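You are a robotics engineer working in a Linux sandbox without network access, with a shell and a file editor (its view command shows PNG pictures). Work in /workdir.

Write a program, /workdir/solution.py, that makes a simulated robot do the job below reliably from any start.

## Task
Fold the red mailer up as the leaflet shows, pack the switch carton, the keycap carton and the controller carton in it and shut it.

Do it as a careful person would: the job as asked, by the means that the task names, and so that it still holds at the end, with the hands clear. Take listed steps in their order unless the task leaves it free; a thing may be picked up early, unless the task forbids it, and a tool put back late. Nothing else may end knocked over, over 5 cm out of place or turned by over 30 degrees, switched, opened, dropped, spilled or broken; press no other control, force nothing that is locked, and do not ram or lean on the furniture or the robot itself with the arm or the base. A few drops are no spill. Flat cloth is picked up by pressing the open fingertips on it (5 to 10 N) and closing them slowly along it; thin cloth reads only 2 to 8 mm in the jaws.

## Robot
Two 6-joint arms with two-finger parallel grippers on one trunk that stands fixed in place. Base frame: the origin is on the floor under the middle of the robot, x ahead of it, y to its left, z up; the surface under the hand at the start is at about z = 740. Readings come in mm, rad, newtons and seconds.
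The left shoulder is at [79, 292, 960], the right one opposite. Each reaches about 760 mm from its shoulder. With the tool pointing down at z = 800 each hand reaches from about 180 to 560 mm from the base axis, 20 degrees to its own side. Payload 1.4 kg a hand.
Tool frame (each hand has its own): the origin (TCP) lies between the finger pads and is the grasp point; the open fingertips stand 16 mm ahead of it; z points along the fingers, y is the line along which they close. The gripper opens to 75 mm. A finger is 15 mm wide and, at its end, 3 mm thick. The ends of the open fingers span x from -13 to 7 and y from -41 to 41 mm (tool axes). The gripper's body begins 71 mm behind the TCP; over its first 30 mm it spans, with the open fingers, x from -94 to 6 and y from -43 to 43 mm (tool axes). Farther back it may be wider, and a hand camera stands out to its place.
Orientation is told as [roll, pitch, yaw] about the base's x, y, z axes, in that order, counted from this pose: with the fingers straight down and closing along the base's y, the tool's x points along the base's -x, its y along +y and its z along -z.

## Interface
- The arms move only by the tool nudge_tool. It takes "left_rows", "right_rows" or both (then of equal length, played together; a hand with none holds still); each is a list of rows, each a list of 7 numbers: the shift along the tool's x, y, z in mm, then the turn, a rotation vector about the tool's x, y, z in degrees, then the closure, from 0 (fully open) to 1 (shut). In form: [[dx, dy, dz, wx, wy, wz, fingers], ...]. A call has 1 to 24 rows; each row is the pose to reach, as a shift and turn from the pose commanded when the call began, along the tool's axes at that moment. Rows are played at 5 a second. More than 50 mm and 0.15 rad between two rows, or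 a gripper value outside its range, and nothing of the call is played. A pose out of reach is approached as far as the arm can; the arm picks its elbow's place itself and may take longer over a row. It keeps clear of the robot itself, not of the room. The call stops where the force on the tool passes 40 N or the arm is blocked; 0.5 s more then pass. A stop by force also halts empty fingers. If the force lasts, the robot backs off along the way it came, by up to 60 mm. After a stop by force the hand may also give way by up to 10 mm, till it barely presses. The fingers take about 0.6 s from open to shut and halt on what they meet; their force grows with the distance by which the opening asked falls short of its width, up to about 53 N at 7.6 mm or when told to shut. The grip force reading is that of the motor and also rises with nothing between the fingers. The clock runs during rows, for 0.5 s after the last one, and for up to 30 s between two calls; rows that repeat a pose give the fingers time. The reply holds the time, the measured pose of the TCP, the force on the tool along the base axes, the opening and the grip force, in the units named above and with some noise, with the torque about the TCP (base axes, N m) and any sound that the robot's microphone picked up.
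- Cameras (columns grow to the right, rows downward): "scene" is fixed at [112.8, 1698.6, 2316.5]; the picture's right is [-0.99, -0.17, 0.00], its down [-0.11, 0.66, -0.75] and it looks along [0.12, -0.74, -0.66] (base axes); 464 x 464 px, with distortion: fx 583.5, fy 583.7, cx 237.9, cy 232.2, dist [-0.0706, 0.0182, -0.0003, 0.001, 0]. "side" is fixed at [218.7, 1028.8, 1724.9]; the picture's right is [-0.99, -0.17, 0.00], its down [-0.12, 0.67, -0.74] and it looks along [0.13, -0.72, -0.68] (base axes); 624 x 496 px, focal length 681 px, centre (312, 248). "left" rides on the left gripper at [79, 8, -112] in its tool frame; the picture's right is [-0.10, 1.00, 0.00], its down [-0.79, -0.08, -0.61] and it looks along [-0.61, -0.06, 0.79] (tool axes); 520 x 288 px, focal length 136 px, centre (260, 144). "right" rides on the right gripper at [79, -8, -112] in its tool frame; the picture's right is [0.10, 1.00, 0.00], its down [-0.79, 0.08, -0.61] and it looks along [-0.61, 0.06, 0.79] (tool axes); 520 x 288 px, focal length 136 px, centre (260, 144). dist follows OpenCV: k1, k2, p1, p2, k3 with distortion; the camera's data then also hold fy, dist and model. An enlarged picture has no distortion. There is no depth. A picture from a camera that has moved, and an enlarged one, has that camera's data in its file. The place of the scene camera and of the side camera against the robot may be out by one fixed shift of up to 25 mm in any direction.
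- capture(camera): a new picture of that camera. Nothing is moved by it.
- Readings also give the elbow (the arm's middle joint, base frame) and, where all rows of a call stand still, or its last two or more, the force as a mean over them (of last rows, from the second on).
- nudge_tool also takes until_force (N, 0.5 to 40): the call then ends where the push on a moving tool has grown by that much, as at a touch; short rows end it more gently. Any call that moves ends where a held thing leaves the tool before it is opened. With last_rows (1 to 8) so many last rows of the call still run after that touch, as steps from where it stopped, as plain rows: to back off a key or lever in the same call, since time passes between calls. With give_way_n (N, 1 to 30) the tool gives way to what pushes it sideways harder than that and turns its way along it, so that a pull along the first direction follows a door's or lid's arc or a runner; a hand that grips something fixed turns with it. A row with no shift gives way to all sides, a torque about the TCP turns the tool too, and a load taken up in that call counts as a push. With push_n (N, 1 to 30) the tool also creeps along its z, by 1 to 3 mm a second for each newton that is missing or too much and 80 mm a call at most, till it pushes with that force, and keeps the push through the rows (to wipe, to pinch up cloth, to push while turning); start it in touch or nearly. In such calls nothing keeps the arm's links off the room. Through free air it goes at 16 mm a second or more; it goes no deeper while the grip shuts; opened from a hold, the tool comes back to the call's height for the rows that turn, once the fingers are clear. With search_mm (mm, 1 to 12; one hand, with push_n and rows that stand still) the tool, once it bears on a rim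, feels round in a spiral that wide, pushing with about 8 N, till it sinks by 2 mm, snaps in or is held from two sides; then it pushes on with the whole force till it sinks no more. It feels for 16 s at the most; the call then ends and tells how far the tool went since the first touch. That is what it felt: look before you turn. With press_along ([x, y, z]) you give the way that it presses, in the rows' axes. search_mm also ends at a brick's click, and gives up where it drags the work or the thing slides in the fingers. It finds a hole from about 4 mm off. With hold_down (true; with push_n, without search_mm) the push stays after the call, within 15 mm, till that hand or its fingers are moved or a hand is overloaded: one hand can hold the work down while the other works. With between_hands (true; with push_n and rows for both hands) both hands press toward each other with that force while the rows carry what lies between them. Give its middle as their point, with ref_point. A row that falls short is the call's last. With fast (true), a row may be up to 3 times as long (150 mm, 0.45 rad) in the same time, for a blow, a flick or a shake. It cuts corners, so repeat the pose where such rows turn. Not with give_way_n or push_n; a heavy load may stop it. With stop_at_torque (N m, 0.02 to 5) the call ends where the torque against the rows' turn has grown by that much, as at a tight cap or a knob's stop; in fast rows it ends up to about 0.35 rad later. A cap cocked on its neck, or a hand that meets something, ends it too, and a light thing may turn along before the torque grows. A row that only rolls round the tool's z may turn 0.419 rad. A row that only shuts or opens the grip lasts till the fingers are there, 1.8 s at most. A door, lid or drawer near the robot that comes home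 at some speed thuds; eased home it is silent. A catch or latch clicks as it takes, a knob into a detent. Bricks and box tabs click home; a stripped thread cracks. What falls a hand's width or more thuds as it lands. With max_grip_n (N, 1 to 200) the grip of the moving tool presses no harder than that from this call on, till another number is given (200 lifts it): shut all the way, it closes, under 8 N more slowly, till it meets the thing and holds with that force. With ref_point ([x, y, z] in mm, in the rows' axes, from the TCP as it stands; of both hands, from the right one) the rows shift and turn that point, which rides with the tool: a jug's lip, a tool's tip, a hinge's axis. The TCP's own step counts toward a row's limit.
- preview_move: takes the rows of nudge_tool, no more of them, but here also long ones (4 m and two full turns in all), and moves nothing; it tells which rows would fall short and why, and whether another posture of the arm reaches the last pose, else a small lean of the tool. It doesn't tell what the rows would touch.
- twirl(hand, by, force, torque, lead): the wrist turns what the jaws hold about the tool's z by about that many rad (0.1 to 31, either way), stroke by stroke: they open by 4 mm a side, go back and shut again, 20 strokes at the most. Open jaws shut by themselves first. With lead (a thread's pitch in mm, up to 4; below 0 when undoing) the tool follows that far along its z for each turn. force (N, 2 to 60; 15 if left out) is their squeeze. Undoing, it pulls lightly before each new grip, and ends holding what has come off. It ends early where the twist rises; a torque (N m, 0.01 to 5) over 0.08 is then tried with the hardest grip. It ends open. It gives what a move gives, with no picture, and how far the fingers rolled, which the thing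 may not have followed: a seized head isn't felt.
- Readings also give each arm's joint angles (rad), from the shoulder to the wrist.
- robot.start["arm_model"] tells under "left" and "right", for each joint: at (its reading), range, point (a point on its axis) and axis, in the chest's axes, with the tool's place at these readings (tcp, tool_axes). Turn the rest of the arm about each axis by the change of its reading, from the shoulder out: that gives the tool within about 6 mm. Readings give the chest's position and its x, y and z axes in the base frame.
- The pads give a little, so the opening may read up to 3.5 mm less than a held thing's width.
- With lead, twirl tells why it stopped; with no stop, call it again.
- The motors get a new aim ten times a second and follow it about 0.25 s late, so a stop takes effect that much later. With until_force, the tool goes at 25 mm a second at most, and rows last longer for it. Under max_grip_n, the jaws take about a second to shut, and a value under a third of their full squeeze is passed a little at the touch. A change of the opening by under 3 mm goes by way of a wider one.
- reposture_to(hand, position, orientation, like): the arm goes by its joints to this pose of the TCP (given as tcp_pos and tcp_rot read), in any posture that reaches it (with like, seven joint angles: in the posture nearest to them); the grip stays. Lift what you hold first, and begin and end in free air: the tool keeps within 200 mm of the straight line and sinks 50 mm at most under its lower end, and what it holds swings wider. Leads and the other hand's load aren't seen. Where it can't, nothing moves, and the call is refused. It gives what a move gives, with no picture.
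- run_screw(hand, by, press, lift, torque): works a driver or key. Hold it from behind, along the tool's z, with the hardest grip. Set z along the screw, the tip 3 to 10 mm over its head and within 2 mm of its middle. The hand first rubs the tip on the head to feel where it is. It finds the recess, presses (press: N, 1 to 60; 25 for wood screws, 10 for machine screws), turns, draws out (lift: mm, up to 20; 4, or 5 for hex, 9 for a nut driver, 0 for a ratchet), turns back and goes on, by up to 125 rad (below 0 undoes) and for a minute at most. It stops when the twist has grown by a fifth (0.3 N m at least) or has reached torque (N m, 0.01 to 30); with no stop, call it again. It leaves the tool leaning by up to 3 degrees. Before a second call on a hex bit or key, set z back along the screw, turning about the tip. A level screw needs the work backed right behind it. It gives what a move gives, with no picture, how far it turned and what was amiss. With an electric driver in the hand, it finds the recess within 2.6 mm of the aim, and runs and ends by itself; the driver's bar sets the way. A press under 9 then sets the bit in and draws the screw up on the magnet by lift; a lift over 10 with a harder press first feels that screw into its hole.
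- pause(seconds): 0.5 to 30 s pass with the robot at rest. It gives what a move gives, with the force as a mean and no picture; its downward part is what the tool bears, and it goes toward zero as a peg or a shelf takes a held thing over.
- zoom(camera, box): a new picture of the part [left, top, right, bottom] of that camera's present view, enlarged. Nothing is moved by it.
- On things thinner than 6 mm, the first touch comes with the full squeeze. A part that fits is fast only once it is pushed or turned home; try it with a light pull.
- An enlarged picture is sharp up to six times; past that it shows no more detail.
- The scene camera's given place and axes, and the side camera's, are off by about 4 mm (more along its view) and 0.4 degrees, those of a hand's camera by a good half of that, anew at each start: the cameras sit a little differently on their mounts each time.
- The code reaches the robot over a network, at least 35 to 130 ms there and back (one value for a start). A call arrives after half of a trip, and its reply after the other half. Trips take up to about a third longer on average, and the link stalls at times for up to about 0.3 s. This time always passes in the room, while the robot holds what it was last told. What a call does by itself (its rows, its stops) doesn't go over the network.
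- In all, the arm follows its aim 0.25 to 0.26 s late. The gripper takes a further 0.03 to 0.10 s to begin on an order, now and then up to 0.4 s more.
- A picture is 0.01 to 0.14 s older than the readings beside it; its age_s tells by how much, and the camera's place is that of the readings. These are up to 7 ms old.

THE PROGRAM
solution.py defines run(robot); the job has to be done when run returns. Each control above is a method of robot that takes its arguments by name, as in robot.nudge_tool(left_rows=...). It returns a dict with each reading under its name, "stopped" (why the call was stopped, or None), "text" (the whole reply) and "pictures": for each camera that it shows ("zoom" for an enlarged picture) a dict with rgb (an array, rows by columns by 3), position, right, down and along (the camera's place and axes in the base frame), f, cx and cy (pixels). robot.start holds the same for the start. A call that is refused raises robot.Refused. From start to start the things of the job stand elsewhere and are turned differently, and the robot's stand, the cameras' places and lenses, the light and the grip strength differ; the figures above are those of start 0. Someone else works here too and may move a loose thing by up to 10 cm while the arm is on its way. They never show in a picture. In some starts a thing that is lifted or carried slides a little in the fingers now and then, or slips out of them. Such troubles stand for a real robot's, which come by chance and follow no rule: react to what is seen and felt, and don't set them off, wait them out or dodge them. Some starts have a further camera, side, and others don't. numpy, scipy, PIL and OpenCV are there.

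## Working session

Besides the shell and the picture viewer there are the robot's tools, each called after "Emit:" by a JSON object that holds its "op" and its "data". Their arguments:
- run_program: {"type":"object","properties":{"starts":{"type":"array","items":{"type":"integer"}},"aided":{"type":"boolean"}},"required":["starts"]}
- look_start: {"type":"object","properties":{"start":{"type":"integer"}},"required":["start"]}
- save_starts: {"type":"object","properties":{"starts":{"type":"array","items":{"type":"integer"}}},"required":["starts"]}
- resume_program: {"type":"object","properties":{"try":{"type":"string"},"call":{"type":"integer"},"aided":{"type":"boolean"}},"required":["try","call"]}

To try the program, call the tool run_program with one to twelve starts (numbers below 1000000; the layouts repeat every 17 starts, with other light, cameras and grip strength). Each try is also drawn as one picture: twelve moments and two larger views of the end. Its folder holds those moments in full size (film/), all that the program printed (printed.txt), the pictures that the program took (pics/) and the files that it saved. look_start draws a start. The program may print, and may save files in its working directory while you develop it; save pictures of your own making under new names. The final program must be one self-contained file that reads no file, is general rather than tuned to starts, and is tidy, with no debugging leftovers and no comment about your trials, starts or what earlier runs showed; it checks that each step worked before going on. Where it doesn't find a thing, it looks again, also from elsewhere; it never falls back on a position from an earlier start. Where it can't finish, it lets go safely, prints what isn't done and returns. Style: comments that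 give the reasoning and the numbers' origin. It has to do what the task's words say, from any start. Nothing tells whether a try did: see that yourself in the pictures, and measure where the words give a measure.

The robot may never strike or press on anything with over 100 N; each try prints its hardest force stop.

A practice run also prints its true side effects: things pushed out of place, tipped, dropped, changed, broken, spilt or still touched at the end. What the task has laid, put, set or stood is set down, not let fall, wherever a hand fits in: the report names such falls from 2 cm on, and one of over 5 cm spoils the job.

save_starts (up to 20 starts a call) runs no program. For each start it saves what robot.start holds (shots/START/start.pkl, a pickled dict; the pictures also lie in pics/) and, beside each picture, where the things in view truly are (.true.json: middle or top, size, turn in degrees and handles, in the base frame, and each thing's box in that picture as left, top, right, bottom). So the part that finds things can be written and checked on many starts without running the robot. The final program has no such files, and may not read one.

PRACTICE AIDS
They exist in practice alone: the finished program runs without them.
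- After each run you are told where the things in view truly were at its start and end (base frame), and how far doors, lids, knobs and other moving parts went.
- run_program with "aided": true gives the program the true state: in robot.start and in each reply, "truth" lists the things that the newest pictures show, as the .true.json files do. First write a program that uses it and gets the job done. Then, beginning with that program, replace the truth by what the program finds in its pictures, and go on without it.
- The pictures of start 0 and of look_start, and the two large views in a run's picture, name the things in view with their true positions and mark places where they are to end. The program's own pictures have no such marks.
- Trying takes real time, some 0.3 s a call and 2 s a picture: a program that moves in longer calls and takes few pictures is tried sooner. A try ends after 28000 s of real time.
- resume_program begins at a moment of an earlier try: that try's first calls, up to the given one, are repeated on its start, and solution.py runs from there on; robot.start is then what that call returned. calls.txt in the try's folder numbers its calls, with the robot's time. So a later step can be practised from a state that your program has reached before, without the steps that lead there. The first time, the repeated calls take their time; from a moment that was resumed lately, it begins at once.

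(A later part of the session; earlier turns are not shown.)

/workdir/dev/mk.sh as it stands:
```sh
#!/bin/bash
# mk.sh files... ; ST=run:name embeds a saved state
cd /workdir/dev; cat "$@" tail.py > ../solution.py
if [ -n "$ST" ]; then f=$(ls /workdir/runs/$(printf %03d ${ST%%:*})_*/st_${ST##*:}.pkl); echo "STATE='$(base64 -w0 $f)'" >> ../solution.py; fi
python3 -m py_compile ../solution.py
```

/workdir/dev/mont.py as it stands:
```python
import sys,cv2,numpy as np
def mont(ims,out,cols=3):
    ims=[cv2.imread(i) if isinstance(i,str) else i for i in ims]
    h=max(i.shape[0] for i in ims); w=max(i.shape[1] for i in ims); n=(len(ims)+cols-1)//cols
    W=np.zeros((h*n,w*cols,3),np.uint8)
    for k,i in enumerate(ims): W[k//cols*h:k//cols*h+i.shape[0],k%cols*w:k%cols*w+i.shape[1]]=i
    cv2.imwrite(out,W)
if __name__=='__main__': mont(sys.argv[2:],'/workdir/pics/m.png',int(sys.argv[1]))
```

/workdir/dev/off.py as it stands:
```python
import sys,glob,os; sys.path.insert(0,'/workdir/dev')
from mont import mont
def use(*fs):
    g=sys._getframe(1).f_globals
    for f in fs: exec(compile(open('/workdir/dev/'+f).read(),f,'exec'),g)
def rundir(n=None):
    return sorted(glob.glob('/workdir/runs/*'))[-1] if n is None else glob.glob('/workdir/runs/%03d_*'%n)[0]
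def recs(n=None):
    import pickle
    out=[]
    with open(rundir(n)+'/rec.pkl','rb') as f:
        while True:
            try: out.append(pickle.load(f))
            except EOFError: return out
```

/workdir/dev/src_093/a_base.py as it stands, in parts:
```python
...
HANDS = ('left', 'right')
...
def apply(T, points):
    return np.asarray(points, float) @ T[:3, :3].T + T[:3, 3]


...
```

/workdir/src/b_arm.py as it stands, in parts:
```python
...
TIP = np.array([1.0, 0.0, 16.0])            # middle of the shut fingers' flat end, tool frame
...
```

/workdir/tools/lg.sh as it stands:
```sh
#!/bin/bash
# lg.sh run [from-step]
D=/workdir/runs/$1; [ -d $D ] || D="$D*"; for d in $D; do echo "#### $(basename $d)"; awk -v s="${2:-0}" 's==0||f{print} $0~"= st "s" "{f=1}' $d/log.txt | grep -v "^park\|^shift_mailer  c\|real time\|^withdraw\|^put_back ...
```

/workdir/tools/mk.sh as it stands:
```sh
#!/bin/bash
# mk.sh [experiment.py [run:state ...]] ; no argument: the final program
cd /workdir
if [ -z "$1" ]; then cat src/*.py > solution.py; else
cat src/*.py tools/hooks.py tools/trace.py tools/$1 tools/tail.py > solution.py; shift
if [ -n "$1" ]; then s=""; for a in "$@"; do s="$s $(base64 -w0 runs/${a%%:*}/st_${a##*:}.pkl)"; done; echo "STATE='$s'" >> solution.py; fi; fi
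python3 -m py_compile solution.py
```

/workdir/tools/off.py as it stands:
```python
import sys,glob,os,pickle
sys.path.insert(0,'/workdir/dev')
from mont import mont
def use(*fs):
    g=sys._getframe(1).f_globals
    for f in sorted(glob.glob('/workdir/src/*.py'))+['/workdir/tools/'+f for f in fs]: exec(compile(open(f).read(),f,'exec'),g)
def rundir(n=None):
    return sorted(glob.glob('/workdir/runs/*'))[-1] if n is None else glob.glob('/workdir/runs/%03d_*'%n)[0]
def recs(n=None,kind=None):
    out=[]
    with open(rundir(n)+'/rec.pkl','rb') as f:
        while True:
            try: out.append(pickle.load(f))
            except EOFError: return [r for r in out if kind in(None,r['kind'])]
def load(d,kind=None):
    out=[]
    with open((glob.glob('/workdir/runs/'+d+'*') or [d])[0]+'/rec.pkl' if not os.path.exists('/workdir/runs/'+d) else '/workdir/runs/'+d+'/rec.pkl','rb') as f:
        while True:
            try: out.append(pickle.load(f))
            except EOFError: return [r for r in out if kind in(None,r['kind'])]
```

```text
truly, at the end (base frame, mm): red mailer middle [430.0, -3.0, 741.0], turned -91.0 degrees; controller carton middle [431.0, -1.0, 751.0], turned 1.0 degrees; red mailer right wall top middle [429.0, -93.0, 799.0], turned to 94.1 degrees (shut 90.0, open 0.0); red mailer left wall top middle [432.0, 88.0, 800.0], turned to 88.4 degrees (shut 90.0, open 0.0); red mailer right front ear middle [398.0, -92.0, 771.0], turned to 89.4 degrees (shut 90.0, open 0.0); red mailer right outer wall middle [429.0, -96.0, 771.0], turned to 89.5 degrees (shut 90.0, open 0.0); red mailer left outer wall middle [432.0, 91.0, 771.0], turned to 89.5 degrees (shut 90.0, open 0.0); red mailer left front ear middle [400.0, 88.0, 771.0], turned to 89.4 degrees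 (shut 90.0, open 0.0); red mailer right lid wing middle [430.0, -85.0, 776.0], turned to 88.6 degrees (shut 90.0, open 0.0); red mailer right inner wall middle [429.0, -89.0, 771.0], turned to 85.5 degrees (shut 90.0, open 0.0); red mailer left inner wall middle [431.0, 84.0, 772.0], turned to 90.9 degrees (shut 90.0, open 0.0); red mailer left lid wing middle [432.0, 80.0, 776.0], turned to 88.9 degrees (shut 90.0, open 0.0); red mailer left back ear middle [460.0, 87.0, 769.0], turned to 89.4 degrees (shut 90.0, open 0.0); red mailer lid middle [431.0, -3.0, 797.0], turned to 91.4 degrees (shut 90.0, open 0.0); red mailer front wall middle [376.0, -2.0, 770.0], turned to 84.9 degrees (shut 90.0, open 0.0); red mailer tuck flap middle [381.0, -2.0, 769.0], turned to 88.1 degrees (shut 90.0, open 0.0)
truly, parts that move: red mailer lid turns from 90 (shut) to 0 (open) degrees: -0 at the start, -1.9 to 91.4 on the way, 91.4 at the end; red mailer left front ear turns from 90 (shut) to 0 (open) degrees: -0 at the start, -12.7 to 152 on the way, 89.4 at the end; red mailer left lid wing turns from 90 (shut) to 0 (open) degrees: 0 at the start, -0.4 to 92 on the way, 88.9 at the end; red mailer tuck flap turns from 90 (shut) to 0 (open) degrees: -0 at the start, -1.3 to 114.7 on the way, 88.1 at the end; red mailer left inner wall turns from 90 (shut) to 0 (open) degrees: -0 at the start, -0 to 110.8 on the way, 90.9 at the end; red mailer left wall top turns from 90 (shut) to 0 (open) degrees: -0 at the start, -0.2 to 94.8 on the way, 88.4 at the end; red mailer back wall turns from 90 (shut) to 0 (open) degrees: -0 at the start, -0 to 91.3 on the way, 91.3 at the end; red mailer left outer wall turns from 90 (shut) to 0 (open) degrees: -0 at the start, -0.1 to 90.4 on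 the way, 89.5 at the end
The mailer is folded, packed and shut.

start 129: the program ran to its end; ended at 594 s after 302 calls; force stops 0; side effects: none; picture: runs/094_start129/film.png
truly, at the start (base frame, mm): red mailer middle [297.0, -37.0, 741.0], turned -95.0 degrees; switch carton middle [447.0, 299.0, 749.0], turned 53.0 degrees; red mailer inside top [301.0, -38.0, 743.0], turned -95.0 degrees; keycap carton middle [494.0, -269.0, 748.0], turned 56.0 degrees; controller carton middle [220.0, -316.0, 748.0], turned 38.0 degrees; red mailer left wall top middle [311.0, 117.0, 741.0], turned to -0.0 degrees (shut 90.0, open 0.0); red mailer left outer wall middle [308.0, 85.0, 741.0], turned to -0.0 degrees (shut 90.0, open 0.0); red mailer right inner wall middle [279.0, -223.0, 741.0], turned to -0.0 degrees (shut 90.0, open 0.0); red mailer left inner wall middle [314.0, 148.0, 741.0], turned to -0.0 degrees (shut 90.0, open 0.0); red mailer right wall top middle [282.0, -192.0, 741.0], turned to -0.0 degrees (shut 90.0, open 0.0); red mailer left back ear middle [386.0, 67.0, 741.0], turned to 0.0 degrees (shut 90.0, open 0.0); red mailer right outer wall middle [285.0, -159.0, 741.0], turned to -0.0 degrees (shut 90.0, open 0.0); red mailer right back ear middle [365.0, -157.0, 741.0], turned to 0.0 degrees (shut 90.0, open 0.0); red mailer left front ear middle [229.0, 82.0, 741.0], turned to -0.0 degrees (shut 90.0, open 0.0); red mailer right front ear middle [207.0, -142.0, 741.0], turned to -0.0 degrees (shut 90.0, open 0.0); red mailer left lid wing middle [465.0, 50.0, 741.0], turned to 0.0 degrees (shut 90.0, open 0.0)
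truly, at the end (base frame, mm): red mailer middle [432.0, -8.0, 741.0], turned -88.0 degrees; switch carton middle [432.0, 46.0, 752.0], turned 0.0 degrees; red mailer inside top [436.0, -8.0, 743.0], turned -88.0 degrees; keycap carton middle [431.0, -59.0, 751.0], turned 4.0 degrees; controller carton middle [426.0, -5.0, 751.0], turned 2.0 degrees; red mailer left wall top middle [430.0, 82.0, 800.0], turned to 85.9 degrees (shut 90.0, open 0.0); red mailer right wall top middle [435.0, -98.0, 799.0], turned to 94.1 degrees (shut 90.0, open 0.0); red mailer right front ear middle [403.0, -99.0, 771.0], turned to 89.4 degrees (shut 90.0, open 0.0); red mailer left outer wall middle [430.0, 86.0, 771.0], turned to 89.5 degrees (shut 90.0, open 0.0); red mailer right outer wall middle [435.0, -101.0, 771.0], turned to 89.5 degrees (shut 90.0, open 0.0); red mailer left front ear middle [398.0, 81.0, 771.0], turned to 89.4 degrees (shut 90.0, open 0.0); red mailer left inner wall middle [430.0, 79.0, 772.0], turned to 93.4 degrees (shut 90.0, open 0.0); red mailer right lid wing middle [435.0, -90.0, 776.0], turned to 88.5 degrees (shut 90.0, open 0.0); red mailer left lid wing middle [431.0, 75.0, 776.0], turned to 88.9 degrees (shut 90.0, open 0.0); red mailer right inner wall middle [435.0, -94.0, 771.0], turned to 85.5 degrees (shut 90.0, open 0.0); red mailer left back ear middle [458.0, 83.0, 769.0], turned to 89.4 degrees (shut 90.0, open 0.0)
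truly, parts that move: red mailer left wall top turns from 90 (shut) to 0 (open) degrees: -0 at the start, -0.2 to 93.7 on the way, 85.9 at the end; red mailer left outer wall turns from 90 (shut) to 0 (open) degrees: -0 at the start, -0.1 to 90.4 on the way, 89.5 at the end; red mailer right inner wall turns from 90 (shut) to 0 (open) degrees: -0 at the start, -0 to 109.9 on the way, 85.5 at the end; red mailer left inner wall turns from 90 (shut) to 0 (open) degrees: -0 at the start, -0 to 110.7 on the way, 93.4 at the end; red mailer right wall top turns from 90 (shut) to 0 (open) degrees: -0 at the start, -0.2 to 94.4 on the way, 94.1 at the end; red mailer left back ear turns from 90 (shut) to 0 (open) degrees: 0 at the start, -6.6 to 140.3 on the way, 89.4 at the end; red mailer right outer wall turns from 90 (shut) to 0 (open) degrees: -0 at the start, -0 to 90.5 on the way, 89.5 at the end; red mailer right back ear turns from 90 (shut) to 0 (open) degrees: 0 at the start, -6.6 to 141.3 on the way, 89.8 at the end
The mailer is folded, packed and shut.
```

View /workdir/runs/094_start103/film.png

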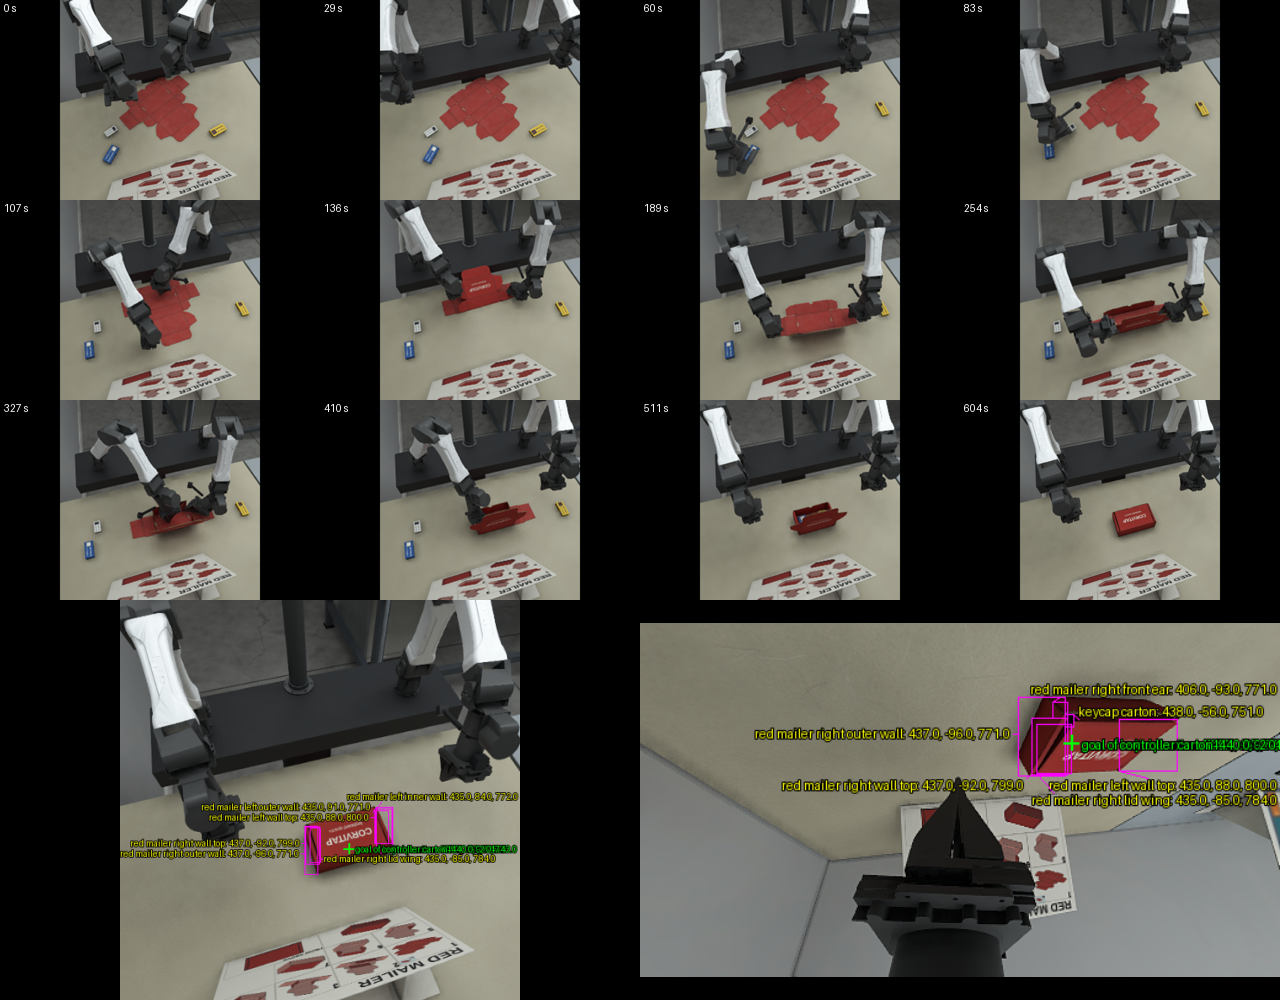

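```bash
cd /workdir; ls runs/094_start121 runs/094_start121/film; ls runs/094_start121/pics | head -40; head -70 runs/094_start121/calls.txt | tail -32 | tr '\n' ';'
```

```text
runs/094_start121:
calls.txt
film
film.png
pics
printed.txt
solution.py

runs/094_start121/film:
00_0s.png
01_16s.png
02_44s.png
03_62s.png
04_80s.png
05_99s.png
06_125s.png
07_150s.png
08_178s.png
09_209s.png
10_262s.png
11_305s.png
000_left.json
000_left.png
000_right.json
000_right.png
000_scene.json
000_scene.png
000_side.json
000_side.png
001_left.json
001_left.png
002_right.json
002_right.png
005_zoom.json
005_zoom.png
006_zoom.json
006_zoom.png
007_left.json
007_left.png
008_right.json
008_right.png
011_left.json
011_left.png
012_right.json
012_right.png
015_left.json
015_left.png
016_right.json
016_right.png
018_left.json
018_left.png
019_right.json
019_right.png
022_left.json
022_left.png
023_right.json
023_right.png
025_left.json
025_left.png
026_right.json
026_right.png
39 38.5 s nudge_tool;40 38.5 s zoom;41 40.1 s nudge_tool;42 43.7 s nudge_tool;43 45.0 s nudge_tool;44 47.1 s nudge_tool;45 49.1 s nudge_tool;46 50.1 s nudge_tool;47 51.9 s nudge_tool;48 51.9 s capture;49 52.0 s capture;50 56.5 s nudge_tool;51 56.6 s zoom;52 61.7 s nudge_tool;53 65.7 s nudge_tool;54 65.7 s zoom;55 68.3 s nudge_tool;56 68.4 s zoom;57 71.9 s nudge_tool;58 71.9 s capture;59 72.0 s capture;60 74.0 s nudge_tool;61 74.1 s capture;62 74.1 s capture;63 75.8 s nudge_tool;64 75.8 s capture;65 75.9 s capture;66 78.0 s nudge_tool;67 78.1 s capture;68 78.2 s capture;69 80.2 s nudge_tool;70 80.3 s capture;
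```

```bash
cd /workdir; python3 - <<'EOF'
import cv2,glob,numpy as np
def last(run,cam):
    return sorted(glob.glob(f'runs/{run}/pics/*_{cam}.png'))[-1]
rows=[]
for run in('094_start103','094_start102'):
    r=cv2.imread(last(run,'right'))[20:150,280:450]; l=cv2.imread(last(run,'left'))[20:150,70:240]
    rows.append(np.hstack([cv2.resize(x,None,fx=3.5,fy=3.5,interpolation=cv2.INTER_CUBIC) for x in(l,r)]))
cv2.imwrite('pics/m.png',np.vstack(rows))
z=[cv2.resize(cv2.imread(f),(400,320)) for f in ['runs/094_start121/pics/%03d_zoom.png'%i for i in(51,54,56)] if cv2.imread(f) is not None]
f=[cv2.resize(cv2.imread(f'runs/094_start121/film/{n}'),(400,400)) for n in('02_44s.png','03_62s.png','04_80s.png')]
cv2.imwrite('pics/m2.png',np.vstack([np.hstack(z),np.hstack(f)]) if len(z)==3 else np.hstack(f))
print(len(z))
EOF
ls runs/094_start121/pics | grep zoom.png | head -12
```

```text
0
005_zoom.png
006_zoom.png
046_zoom.png
060_zoom.png
064_zoom.png
067_zoom.png[ WARN:0@0.222] global loadsave.cpp:275 findDecoder imread_('runs/094_start121/pics/051_zoom.png'): can't open/read file: check file path/integrity
[ WARN:0@0.223] global loadsave.cpp:275 findDecoder imread_('runs/094_start121/pics/054_zoom.png'): can't open/read file: check file path/integrity
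[ WARN:0@0.223] global loadsave.cpp:275 findDecoder imread_('runs/094_start121/pics/056_zoom.png'): can't open/read file: check file path/integrity
```

View /workdir/pics/m.png

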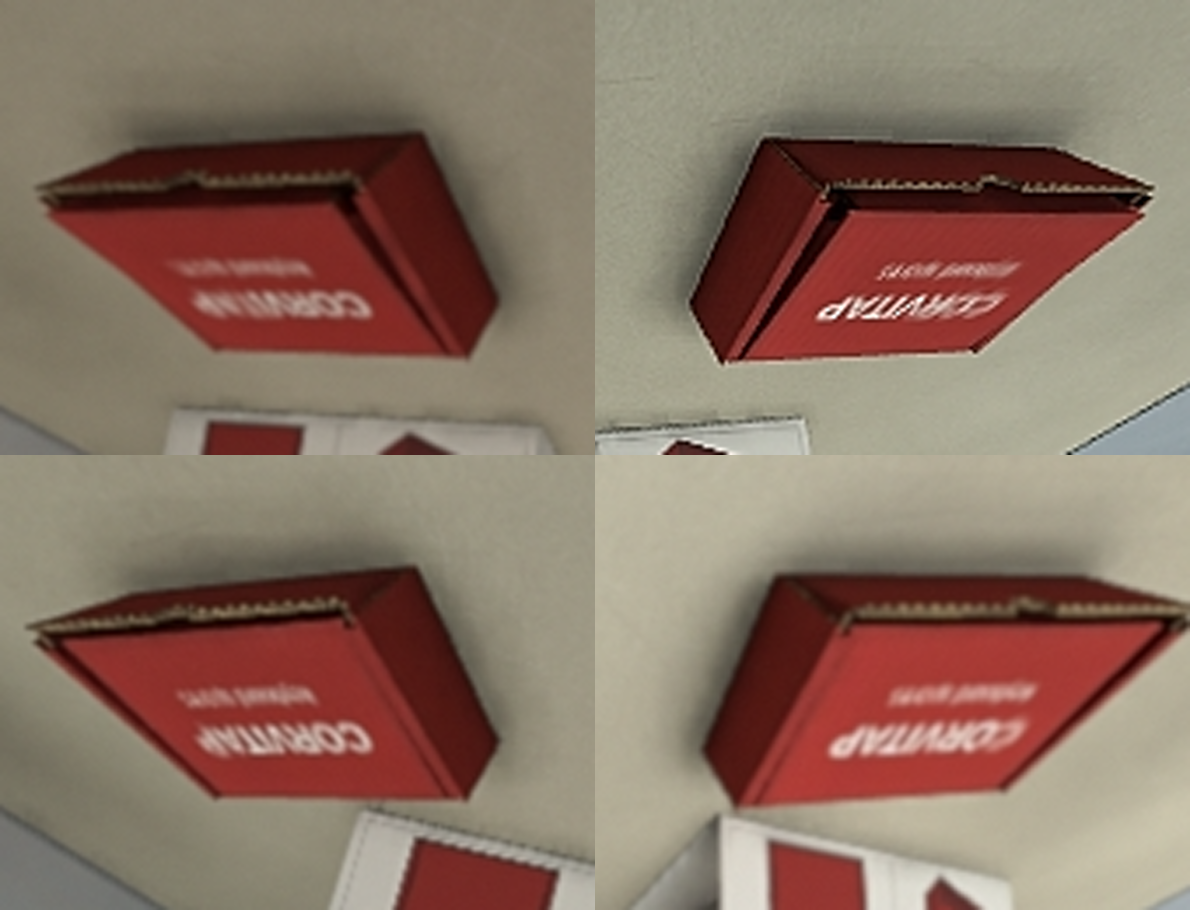

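View /workdir/pics/m2.png

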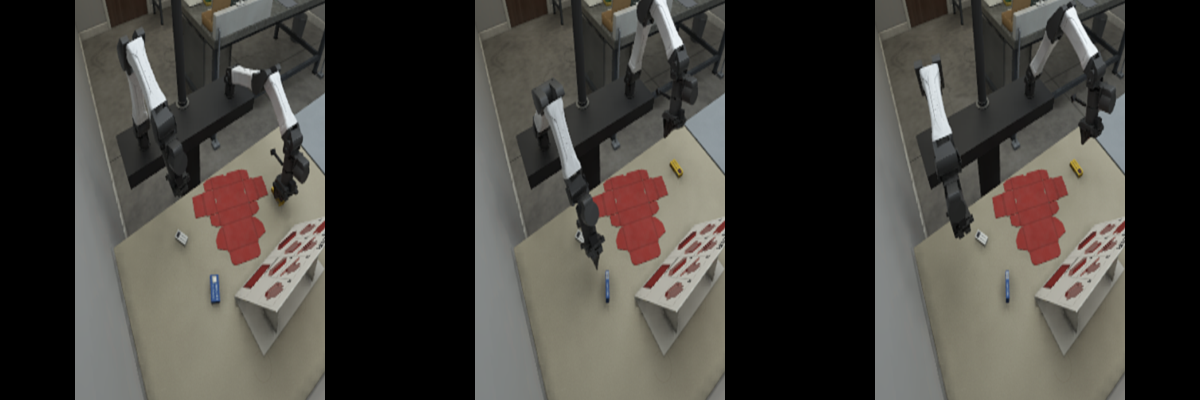

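```bash
cd /workdir; cp solution.py dev/final_094.py; cat tools/mv.py; tools/mk.sh full.py
```

```text
from off import *
use('hooks.py')
d,a,b=sys.argv[1],int(sys.argv[2]),int(sys.argv[3]); keep=sys.argv[4].split(',') if len(sys.argv)>4 else None
for r in load(d,'move'):
    if a<=r['call']<=b:
        tr=r['r'].get('truth',[]); T={short(LONG.get(e['name'].replace('red mailer ',''),e['name'].replace('red mailer ',''))):round(e['now']) for e in tr if 'now' in e and abs(e['now'])>1}
        m=[e for e in tr if e['name']=='red mailer']
        print(r['call'],'%.0f'%r['r']['t'],*[tuple(apply(inv(r['box'])@r['true'][h],TIP).round().astype(int).tolist()) for h in HANDS],'w%.0f/%.0f'%(r['r']['left_gripper_width'],r['r']['right_gripper_width']),'F%.0f/%.0f'%(r['r']['left_force'][2],r['r']['right_force'][2]),
          ' '.join('%s=%d'%kv for kv in sorted(T.items()) if keep is None or kv[0] in keep),'|',*(('%.0f %.0f %.0f y%.0f t%s'%(*m[0]['centre'],m[0]['yaw'],m[0].get('tilt')),) if m else ()))
```

Emit:
{"op": "run_program", "data": {"starts": [103,121,113,111], "aided": true}}

```text
start 103: the program ran to its end; ended at 641 s after 338 calls; force stops 0; side effects: none; picture: runs/095_start103/film.png
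truly, at the start (base frame, mm): red mailer middle [280.0, -50.0, 741.0], turned -65.0 degrees; switch carton middle [542.0, 194.0, 749.0], turned 102.0 degrees; red mailer inside top [284.0, -48.0, 743.0], turned -65.0 degrees; keycap carton middle [513.0, -329.0, 748.0], turned -41.0 degrees; controller carton middle [401.0, -313.0, 748.0], turned -67.0 degrees; red mailer right wall top middle [347.0, -190.0, 741.0], turned to -0.0 degrees (shut 90.0, open 0.0); red mailer right inner wall middle [361.0, -218.0, 741.0], turned to -0.0 degrees (shut 90.0, open 0.0); red mailer left outer wall middle [228.0, 61.0, 741.0], turned to -0.0 degrees (shut 90.0, open 0.0); red mailer right outer wall middle [333.0, -161.0, 741.0], turned to -0.0 degrees (shut 90.0, open 0.0); red mailer left back ear middle [303.0, 85.0, 741.0], turned to 0.0 degrees (shut 90.0, open 0.0); red mailer left wall top middle [214.0, 90.0, 741.0], turned to -0.0 degrees (shut 90.0, open 0.0); red mailer right front ear middle [257.0, -186.0, 741.0], turned to -0.0 degrees (shut 90.0, open 0.0); red mailer left inner wall middle [200.0, 118.0, 741.0], turned to -0.0 degrees (shut 90.0, open 0.0); red mailer back wall middle [353.0, -15.0, 741.0], turned to -0.0 degrees (shut 90.0, open 0.0); red mailer left front ear middle [161.0, 17.0, 741.0], turned to -0.0 degrees (shut 90.0, open 0.0); red mailer right back ear middle [400.0, -117.0, 741.0], turned to 0.0 degrees (shut 90.0, open 0.0)
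truly, at the end (base frame, mm): red mailer middle [429.0, 1.0, 741.0], turned -86.0 degrees; switch carton middle [421.0, 55.0, 752.0], turned 2.0 degrees; red mailer inside top [433.0, 1.0, 743.0], turned -86.0 degrees; keycap carton middle [433.0, -51.0, 751.0], turned 5.0 degrees; controller carton middle [432.0, 1.0, 751.0], turned 4.0 degrees; red mailer left wall top middle [423.0, 91.0, 799.0], turned to 90.6 degrees (shut 90.0, open 0.0); red mailer right wall top middle [436.0, -89.0, 800.0], turned to 87.7 degrees (shut 90.0, open 0.0); red mailer left outer wall middle [423.0, 95.0, 771.0], turned to 89.5 degrees (shut 90.0, open 0.0); red mailer left front ear middle [391.0, 89.0, 771.0], turned to 89.4 degrees (shut 90.0, open 0.0); red mailer right front ear middle [404.0, -91.0, 771.0], turned to 89.4 degrees (shut 90.0, open 0.0); red mailer left inner wall middle [423.0, 87.0, 771.0], turned to 88.7 degrees (shut 90.0, open 0.0); red mailer right outer wall middle [436.0, -92.0, 771.0], turned to 89.6 degrees (shut 90.0, open 0.0); red mailer left back ear middle [451.0, 93.0, 769.0], turned to 89.4 degrees (shut 90.0, open 0.0); red mailer right inner wall middle [436.0, -85.0, 772.0], turned to 92.7 degrees (shut 90.0, open 0.0); red mailer right lid wing middle [436.0, -81.0, 776.0], turned to 87.8 degrees (shut 90.0, open 0.0); red mailer right back ear middle [464.0, -87.0, 769.0], turned to 89.5 degrees (shut 90.0, open 0.0)
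truly, parts that move: red mailer right wall top turns from 90 (shut) to 0 (open) degrees: -0 at the start, -0.2 to 90.6 on the way, 87.7 at the end; red mailer right inner wall turns from 90 (shut) to 0 (open) degrees: -0 at the start, -0 to 111.1 on the way, 92.7 at the end; red mailer left outer wall turns from 90 (shut) to 0 (open) degrees: -0 at the start, -0.1 to 90.4 on the way, 89.5 at the end; red mailer right outer wall turns from 90 (shut) to 0 (open) degrees: -0 at the start, -0 to 90.4 on the way, 89.6 at the end; red mailer left back ear turns from 90 (shut) to 0 (open) degrees: 0 at the start, -6.7 to 139.8 on the way, 89.4 at the end; red mailer left wall top turns from 90 (shut) to 0 (open) degrees: -0 at the start, -0.2 to 91.6 on the way, 90.6 at the end; red mailer right front ear turns from 90 (shut) to 0 (open) degrees: -0 at the start, -10.1 to 148.9 on the way, 89.4 at the end; red mailer left inner wall turns from 90 (shut) to 0 (open) degrees: -0 at the start, -0.1 to 111 on the way, 88.7 at the end
While trying to put the switch carton aside: stopped in row 12 (left hand): the held thing left the tool; the commanded pose is now the measured one
While putting the switch carton back: the switch carton slipped out
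The mailer is folded, packed and shut.

start 121: the program ran to its end; ended at 264 s after 294 calls; force stops 1, the hardest at 40 N; side effects: none; picture: runs/095_start121/film.png
truly, at the start (base frame, mm): red mailer middle [439.0, 47.0, 741.0], turned -107.0 degrees; switch carton middle [582.0, 276.0, 749.0], turned 173.0 degrees; red mailer inside top [443.0, 46.0, 743.0], turned -107.0 degrees; keycap carton middle [680.0, -217.0, 748.0], turned -28.0 degrees; controller carton middle [452.0, -271.0, 748.0], turned 31.0 degrees; red mailer left front ear middle [397.0, 178.0, 741.0], turned to -0.0 degrees (shut 90.0, open 0.0); red mailer front wall middle [362.0, 71.0, 741.0], turned to 0.0 degrees (shut 90.0, open 0.0); red mailer left outer wall middle [475.0, 164.0, 741.0], turned to -0.0 degrees (shut 90.0, open 0.0); red mailer left wall top middle [485.0, 195.0, 741.0], turned to -0.0 degrees (shut 90.0, open 0.0); red mailer left inner wall middle [494.0, 225.0, 741.0], turned to -0.0 degrees (shut 90.0, open 0.0); red mailer left back ear middle [548.0, 131.0, 741.0], turned to 0.0 degrees (shut 90.0, open 0.0); red mailer right front ear middle [330.0, -37.0, 741.0], turned to -0.0 degrees (shut 90.0, open 0.0); red mailer back wall middle [516.0, 23.0, 741.0], turned to -0.0 degrees (shut 90.0, open 0.0); red mailer right outer wall middle [402.0, -70.0, 741.0], turned to -0.0 degrees (shut 90.0, open 0.0); red mailer right wall top middle [393.0, -101.0, 741.0], turned to -0.0 degrees (shut 90.0, open 0.0); red mailer left lid wing middle [622.0, 98.0, 741.0], turned to 0.0 degrees (shut 90.0, open 0.0)
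truly, at the end (base frame, mm): red mailer middle [439.0, 47.0, 741.0], turned -107.0 degrees; switch carton middle [484.0, 363.0, 749.0], turned 178.0 degrees; red mailer inside top [443.0, 46.0, 743.0], turned -107.0 degrees; keycap carton middle [661.0, -245.0, 760.0], turned -28.0 degrees; controller carton middle [452.0, -271.0, 748.0], turned 31.0 degrees; red mailer right inner wall middle [383.0, -131.0, 741.0], turned to -0.0 degrees (shut 90.0, open 0.0); red mailer right wall top middle [393.0, -101.0, 741.0], turned to -0.0 degrees (shut 90.0, open 0.0); red mailer left inner wall middle [494.0, 225.0, 741.0], turned to -0.0 degrees (shut 90.0, open 0.0); red mailer left front ear middle [397.0, 178.0, 741.0], turned to -0.0 degrees (shut 90.0, open 0.0); red mailer left wall top middle [485.0, 195.0, 741.0], turned to -0.0 degrees (shut 90.0, open 0.0); red mailer right outer wall middle [402.0, -70.0, 741.0], turned to -0.0 degrees (shut 90.0, open 0.0); red mailer left outer wall middle [475.0, 164.0, 741.0], turned to -0.0 degrees (shut 90.0, open 0.0); red mailer right back ear middle [481.0, -84.0, 741.0], turned to 0.0 degrees (shut 90.0, open 0.0); red mailer right front ear middle [330.0, -37.0, 741.0], turned to -0.0 degrees (shut 90.0, open 0.0); red mailer right lid wing middle [561.0, -99.0, 741.0], turned to 0.0 degrees (shut 90.0, open 0.0); red mailer left back ear middle [548.0, 131.0, 741.0], turned to 0.0 degrees (shut 90.0, open 0.0)
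truly, parts that move: red mailer left front ear turns from 90 (shut) to 0 (open) degrees: -0 at the start, -0 to -0 on the way, -0 at the end; red mailer front wall turns from 90 (shut) to 0 (open) degrees: 0 at the start, 0 to 0 on the way, 0 at the end; red mailer left outer wall turns from 90 (shut) to 0 (open) degrees: -0 at the start, -0 to -0 on the way, -0 at the end; red mailer left wall top turns from 90 (shut) to 0 (open) degrees: -0 at the start, -0 to -0 on the way, -0 at the end; red mailer left inner wall turns from 90 (shut) to 0 (open) degrees: -0 at the start, -0 to -0 on the way, -0 at the end; red mailer left back ear turns from 90 (shut) to 0 (open) degrees: 0 at the start, 0 to 0 on the way, 0 at the end; red mailer right front ear turns from 90 (shut) to 0 (open) degrees: -0 at the start, -0 to -0 on the way, -0 at the end; red mailer back wall turns from 90 (shut) to 0 (open) degrees: -0 at the start, -0 to -0 on the way, -0 at the end
While trying to put the keycap carton aside: stopped in row 17 (right hand): the force on the tool passed its limit at 40 N (the readings are from after the stop); the commanded pose is now the measured one
While trying to put the keycap carton aside: the keycap carton could not be found and picked up
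While trying to put the keycap carton aside: the keycap carton could not be found and picked up
While trying to put the keycap carton aside: the keycap carton could not be found and picked up
Stopped: could not put the keycap carton aside. Not done: put the keycap carton aside; put the controller carton aside; lift the back wall; lift the front wall; raise the front wall; raise the back wall; fold the right ears in; fold the left ears in; roll the right side wall; roll the left side wall; pack the switch carton; pack the keycap carton; pack the controller carton; fold the tuck; lead the wings in; shut the lid

start 113: the program ran to its end; ended at 608 s after 308 calls; force stops 0; side effects: none; picture: runs/095_start113/film.png
truly, at the start (base frame, mm): red mailer middle [285.0, 44.0, 741.0], turned -85.0 degrees; switch carton middle [415.0, 351.0, 749.0], turned -142.0 degrees; red mailer inside top [289.0, 45.0, 743.0], turned -85.0 degrees; keycap carton middle [401.0, -231.0, 748.0], turned -123.0 degrees; controller carton middle [402.0, -333.0, 748.0], turned -132.0 degrees; red mailer right wall top middle [298.0, -110.0, 741.0], turned to -0.0 degrees (shut 90.0, open 0.0); red mailer right inner wall middle [301.0, -141.0, 741.0], turned to -0.0 degrees (shut 90.0, open 0.0); red mailer right outer wall middle [295.0, -78.0, 741.0], turned to -0.0 degrees (shut 90.0, open 0.0); red mailer right back ear middle [373.0, -61.0, 741.0], turned to 0.0 degrees (shut 90.0, open 0.0); red mailer right front ear middle [216.0, -74.0, 741.0], turned to -0.0 degrees (shut 90.0, open 0.0); red mailer left outer wall middle [275.0, 167.0, 741.0], turned to -0.0 degrees (shut 90.0, open 0.0); red mailer left back ear middle [355.0, 163.0, 741.0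], turned to 0.0 degrees (shut 90.0, open 0.0); red mailer left wall top middle [272.0, 199.0, 741.0], turned to -0.0 degrees (shut 90.0, open 0.0); red mailer left inner wall middle [270.0, 230.0, 741.0], turned to -0.0 degrees (shut 90.0, open 0.0); red mailer left front ear middle [197.0, 150.0, 741.0], turned to -0.0 degrees (shut 90.0, open 0.0); red mailer back wall middle [366.0, 51.0, 741.0], turned to -0.0 degrees (shut 90.0, open 0.0)
truly, at the end (base frame, mm): red mailer middle [445.0, 0.0, 741.0], turned -88.0 degrees; switch carton middle [443.0, 52.0, 752.0], turned -180.0 degrees; red mailer inside top [449.0, 0.0, 743.0], turned -88.0 degrees; keycap carton middle [446.0, -52.0, 751.0], turned -176.0 degrees; controller carton middle [443.0, 2.0, 751.0], turned -178.0 degrees; red mailer left wall top middle [442.0, 90.0, 800.0], turned to 85.9 degrees (shut 90.0, open 0.0); red mailer right wall top middle [448.0, -90.0, 799.0], turned to 91.6 degrees (shut 90.0, open 0.0); red mailer right front ear middle [417.0, -92.0, 771.0], turned to 89.4 degrees (shut 90.0, open 0.0); red mailer left outer wall middle [442.0, 93.0, 771.0], turned to 89.5 degrees (shut 90.0, open 0.0); red mailer left front ear middle [410.0, 89.0, 771.0], turned to 89.4 degrees (shut 90.0, open 0.0); red mailer right outer wall middle [449.0, -94.0, 771.0], turned to 89.5 degrees (shut 90.0, open 0.0); red mailer left inner wall middle [442.0, 86.0, 772.0], turned to 93.4 degrees (shut 90.0, open 0.0); red mailer left lid wing middle [443.0, 82.0, 776.0], turned to 88.9 degrees (shut 90.0, open 0.0); red mailer right inner wall middle [448.0, -87.0, 771.0], turned to 87.9 degrees (shut 90.0, open 0.0); red mailer right lid wing middle [449.0, -83.0, 776.0], turned to 88.7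 degrees (shut 90.0, open 0.0); red mailer left back ear middle [470.0, 91.0, 769.0], turned to 89.4 degrees (shut 90.0, open 0.0)
truly, parts that move: red mailer right wall top turns from 90 (shut) to 0 (open) degrees: -0 at the start, -0.2 to 91.6 on the way, 91.6 at the end; red mailer right inner wall turns from 90 (shut) to 0 (open) degrees: -0 at the start, -0 to 108.8 on the way, 87.9 at the end; red mailer right outer wall turns from 90 (shut) to 0 (open) degrees: -0 at the start, -0 to 90.4 on the way, 89.5 at the end; red mailer right back ear turns from 90 (shut) to 0 (open) degrees: 0 at the start, -6.7 to 141.7 on the way, 89.5 at the end; red mailer right front ear turns from 90 (shut) to 0 (open) degrees: -0 at the start, -10.9 to 152.8 on the way, 89.4 at the end; red mailer left outer wall turns from 90 (shut) to 0 (open) degrees: -0 at the start, -0.1 to 90.4 on the way, 89.5 at the end; red mailer left back ear turns from 90 (shut) to 0 (open) degrees: 0 at the start, -6.7 to 141.4 on the way, 89.4 at the end; red mailer left wall top turns from 90 (shut) to 0 (open) degrees: -0 at the start, -0.2 to 92.4 on the way, 85.9 at the end
The mailer is folded, packed and shut.

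start 111: the program ran to its end; ended at 604 s after 309 calls; force stops 0; side effects: none; picture: runs/095_start111/film.png
truly, at the start (base frame, mm): red mailer middle [262.0, 40.0, 741.0], turned -91.0 degrees; switch carton middle [326.0, 309.0, 749.0], turned -44.0 degrees; red mailer inside top [266.0, 40.0, 743.0], turned -91.0 degrees; keycap carton middle [530.0, -195.0, 748.0], turned -87.0 degrees; controller carton middle [358.0, -159.0, 748.0], turned 40.0 degrees; red mailer right wall top middle [259.0, -115.0, 741.0], turned to -0.0 degrees (shut 90.0, open 0.0); red mailer right back ear middle [339.0, -74.0, 741.0], turned to 0.0 degrees (shut 90.0, open 0.0); red mailer right inner wall middle [258.0, -146.0, 741.0], turned to -0.0 degrees (shut 90.0, open 0.0); red mailer right outer wall middle [260.0, -82.0, 741.0], turned to -0.0 degrees (shut 90.0, open 0.0); red mailer right lid wing middle [420.0, -66.0, 741.0], turned to 0.0 degrees (shut 90.0, open 0.0); red mailer right front ear middle [181.0, -71.0, 741.0], turned to -0.0 degrees (shut 90.0, open 0.0); red mailer left back ear middle [343.0, 151.0, 741.0], turned to 0.0 degrees (shut 90.0, open 0.0); red mailer left outer wall middle [264.0, 162.0, 741.0], turned to -0.0 degrees (shut 90.0, open 0.0); red mailer left wall top middle [265.0, 195.0, 741.0], turned to -0.0 degrees (shut 90.0, open 0.0); red mailer back wall middle [343.0, 38.0, 741.0], turned to -0.0 degrees (shut 90.0, open 0.0); red mailer left inner wall middle [266.0, 226.0, 741.0], turned to -0.0 degrees (shut 90.0, open 0.0)
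truly, at the end (base frame, mm): red mailer middle [442.0, -4.0, 741.0], turned -90.0 degrees; switch carton middle [443.0, 50.0, 752.0], turned 0.0 degrees; red mailer inside top [446.0, -4.0, 743.0], turned -90.0 degrees; keycap carton middle [442.0, -57.0, 751.0], turned 3.0 degrees; controller carton middle [441.0, -2.0, 751.0], turned 0.0 degrees; red mailer right wall top middle [443.0, -94.0, 799.0], turned to 94.7 degrees (shut 90.0, open 0.0); red mailer left wall top middle [441.0, 86.0, 800.0], turned to 86.9 degrees (shut 90.0, open 0.0); red mailer right front ear middle [411.0, -94.0, 771.0], turned to 89.4 degrees (shut 90.0, open 0.0); red mailer right outer wall middle [443.0, -97.0, 771.0], turned to 89.6 degrees (shut 90.0, open 0.0); red mailer left outer wall middle [441.0, 90.0, 771.0], turned to 89.5 degrees (shut 90.0, open 0.0); red mailer left front ear middle [410.0, 86.0, 771.0], turned to 89.4 degrees (shut 90.0, open 0.0); red mailer right lid wing middle [444.0, -86.0, 776.0], turned to 88.6 degrees (shut 90.0, open 0.0); red mailer right inner wall middle [443.0, -90.0, 771.0], turned to 84.8 degrees (shut 90.0, open 0.0); red mailer left inner wall middle [441.0, 83.0, 772.0], turned to 92.4 degrees (shut 90.0, open 0.0); red mailer left lid wing middle [442.0, 79.0, 776.0], turned to 88.9 degrees (shut 90.0, open 0.0); red mailer right back ear middle [471.0, -94.0, 769.0], turned to 89.5 degrees (shut 90.0, open 0.0)
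truly, parts that move: red mailer right wall top turns from 90 (shut) to 0 (open) degrees: -0 at the start, -0.2 to 94.8 on the way, 94.7 at the end; red mailer right back ear turns from 90 (shut) to 0 (open) degrees: 0 at the start, -7 to 143.3 on the way, 89.5 at the end; red mailer right inner wall turns from 90 (shut) to 0 (open) degrees: -0 at the start, -0 to 110.1 on the way, 84.8 at the end; red mailer right outer wall turns from 90 (shut) to 0 (open) degrees: -0 at the start, -0 to 90.4 on the way, 89.6 at the end; red mailer right lid wing turns from 90 (shut) to 0 (open) degrees: 0 at the start, 0 to 90.6 on the way, 88.6 at the end; red mailer right front ear turns from 90 (shut) to 0 (open) degrees: -0 at the start, -12.2 to 152.3 on the way, 89.4 at the end; red mailer left back ear turns from 90 (shut) to 0 (open) degrees: 0 at the start, -7 to 139.9 on the way, 89.4 at the end; red mailer left outer wall turns from 90 (shut) to 0 (open) degrees: -0 at the start, -0.1 to 90.4 on the way, 89.5 at the end
The mailer is folded, packed and shut.
```

```bash
cd /workdir; W=250 tools/lg.sh 095_start121 | head -22; cd tools; cat > cv.py <<'EOF'
from off import *
use('hooks.py')
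d,a,b,name=sys.argv[1],int(sys.argv[2]),int(sys.argv[3]),sys.argv[4]
for kind in('move','shot'):
  for r in load(d,kind):
    if a<=r['call']<=b:
        if kind=='move':
            e=[e for e in r['r'].get('truth',[]) if e['name']==name+' carton']
            print(r['call'],'%.0f'%r['r']['t'],*[(tuple(apply(r['true'][h],TIP).round().astype(int).tolist()),np.round(r['r'][h+'_force']).tolist()) for h in HANDS[1:]],[(x['centre'],x['yaw'],x.get('tilt')) for x in e],r['r']['stopped'])
        else: print('shot',r['call'],r['hand'],r['cartons'].get(name,np.eye(4))[:2,3].round(),r['truth'].get(name+' carton',{}).get('centre'))
EOF
python3 cv.py 095_start121 46 64 keycap; python3 cv.py 093_start19 46 60 keycap;  python3 cv.py 087_start2 46 60 keycap
```

```text
#### 095_start121

calibrate  c29 err 1 9 1.1
survey  c38 s 582 289 (0 13 3) k 686 -198 (6 19 11) c 465 -259 (13 12 1)
pick switch c43 p12 w37.4 s 580 291 (-2 13 1) > c49 [0.002 @440 57 -106  [st1
XX slide_nearer right keycap 46 call 52 stopped in row 17 (right hand):  40 N
XX pick keycap call 52 stopped in row 17 (right hand):  40 N
XX park keycap call 52 stopped in row 17 (right hand):  40 N > c63 [0.002 @441 57 -106 
slide_nearer right keycap 46 c66 
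slide_nearer right keycap 46 c71 
survey  c82 
survey  c91 
survey  c100 
survey  c109 
XX pick keycap call 109 the keycap carton could not be found and picked up)
XX park keycap call 109 the keycap carton could not be found and picked up) > c120 [0.002 @440 57 -106 
survey  c129 
survey  c138 
survey  c147 
survey  c156 
survey  c165 
survey  c174 
46 49 ((398, -219, 888), [-0.0, 0.0, 0.0]) [([680.0, -217.0, 748.0], -28.0, 0)] None
47 50 ((409, -190, 889), [-2.0, 0.0, -1.0]) [([680.0, -217.0, 748.0], -28.0, 0)] None
50 55 ((668, -199, 803), [-1.0, -0.0, 1.0]) [([680.0, -217.0, 748.0], -28.0, 0)] None
52 59 ((656, -230, 747), [-2.0, -1.0, 1.0]) [([677.0, -219.0, 748.0], -28.0, 0)] stopped in row 17 (right hand): the force on the tool passed its limit at 40 N (the readings are from after the stop); the commanded pose is now the measured one
53 61 ((652, -231, 745), [1.0, -0.0, -1.0]) [([677.0, -219.0, 748.0], -28.0, 0)] None
54 62 ((599, -231, 802), [4.0, 0.0, -0.0]) [([677.0, -219.0, 748.0], -28.0, 0)] None
55 63 ((598, -231, 801), [2.0, 0.0, -1.0]) [([677.0, -219.0, 748.0], -28.0, 0)] None
56 64 ((598, -231, 801), [0.0, -0.0, 0.0]) [([677.0, -219.0, 748.0], -28.0, 0)] None
57 66 ((598, -231, 801), [1.0, -0.0, -0.0]) [([677.0, -219.0, 748.0], -28.0, 0)] None
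59 69 ((407, -190, 889), [1.0, 0.0, 1.0]) [([677.0, -219.0, 748.0], -28.0, 0)] None
61 71 ((408, -190, 890), [1.0, -0.0, 0.0]) [([677.0, -219.0, 748.0], -28.0, 0)] None
64 75 ((680, -199, 805), [-2.0, -0.0, 1.0]) [([677.0, -219.0, 748.0], -28.0, 0)] None
shot 48 left [ 686. -198.] [680.0, -217.0, 748.0]
shot 49 right [ 686. -198.] [680.0, -217.0, 748.0]
shot 51 right [0. 0.] [680.0, -217.0, 748.0]
shot 62 left [ 698. -199.] [677.0, -219.0, 748.0]
shot 63 right [ 698. -199.] [677.0, -219.0, 748.0]
46 50 ((400, -222, 889), [1.0, -0.0, 0.0]) [([680.0, -217.0, 748.0], -28.0, 0)] None
47 52 ((409, -192, 889), [-1.0, -0.0, -1.0]) [([680.0, -217.0, 748.0], -28.0, 0)] None
50 57 ((671, -199, 807), [4.0, 1.0, -1.0]) [([680.0, -217.0, 748.0], -28.0, 0)] None
52 62 ((621, -254, 802), [0.0, -0.0, -2.0]) [([681.0, -217.0, 748.0], -28.0, 0)] None
53 66 ((610, -252, 803), [-2.0, 0.0, 0.0]) [([681.0, -217.0, 748.0], -28.0, 0)] None
55 69 ((665, -190, 803), [2.0, -1.0, -0.0]) [([681.0, -217.0, 748.0], -28.0, 0)] None
57 74 ((621, -254, 802), [-1.0, 1.0, -1.0]) [([674.0, -224.0, 748.0], -27.0, 0)] None
58 78 ((609, -252, 803), [-7.0, -1.0, -1.0]) [([674.0, -224.0, 748.0], -27.0, 0)] None
60 81 ((664, -205, 803), [-0.0, 1.0, -0.0]) [([674.0, -224.0, 748.0], -27.0, 0)] None
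shot 48 left [ 688. -198.] [680.0, -217.0, 748.0]
shot 49 right [ 688. -198.] [680.0, -217.0, 748.0]
shot 51 right [0. 0.] [680.0, -217.0, 748.0]
shot 54 right [0. 0.] [681.0, -217.0, 748.0]
shot 56 right [0. 0.] [681.0, -217.0, 748.0]
shot 59 right [0. 0.] [674.0, -224.0, 748.0]
46 52 ((403, -219, 891), [-0.0, -0.0, 1.0]) [([680.0, -217.0, 748.0], -28.0, 0)] None
47 54 ((412, -190, 892), [-2.0, -0.0, -0.0]) [([680.0, -217.0, 748.0], -28.0, 0)] None
50 58 ((666, -203, 804), [-1.0, -1.0, 0.0]) [([680.0, -217.0, 748.0], -28.0, 0)] None
52 62 ((657, -229, 744), [-3.0, -1.0, 1.0]) [([679.0, -218.0, 748.0], -28.0, 0)] stopped in row 17 (right hand): the force on the tool passed its limit at 40 N (the readings are from after the stop); the commanded pose is now the measured one
53 64 ((657, -229, 745), [-1.0, 1.0, -1.0]) [([679.0, -218.0, 748.0], -28.0, 0)] None
54 65 ((604, -228, 807), [3.0, 1.0, -1.0]) [([679.0, -218.0, 748.0], -28.0, 0)] None
55 66 ((604, -228, 807), [2.0, 1.0, -1.0]) [([679.0, -218.0, 748.0], -28.0, 0)] None
56 67 ((604, -228, 807), [1.0, 0.0, -1.0]) [([679.0, -218.0, 748.0], -28.0, 0)] None
57 69 ((604, -228, 807), [2.0, 0.0, -0.0]) [([679.0, -218.0, 748.0], -28.0, 0)] None
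59 72 ((411, -191, 892), [0.0, -0.0, 1.0]) [([679.0, -218.0, 748.0], -28.0, 0)] None
shot 48 left [ 685. -201.] [680.0, -217.0, 748.0]
shot 49 right [ 685. -201.] [680.0, -217.0, 748.0]
shot 51 right [0. 0.] [680.0, -217.0, 748.0]
```

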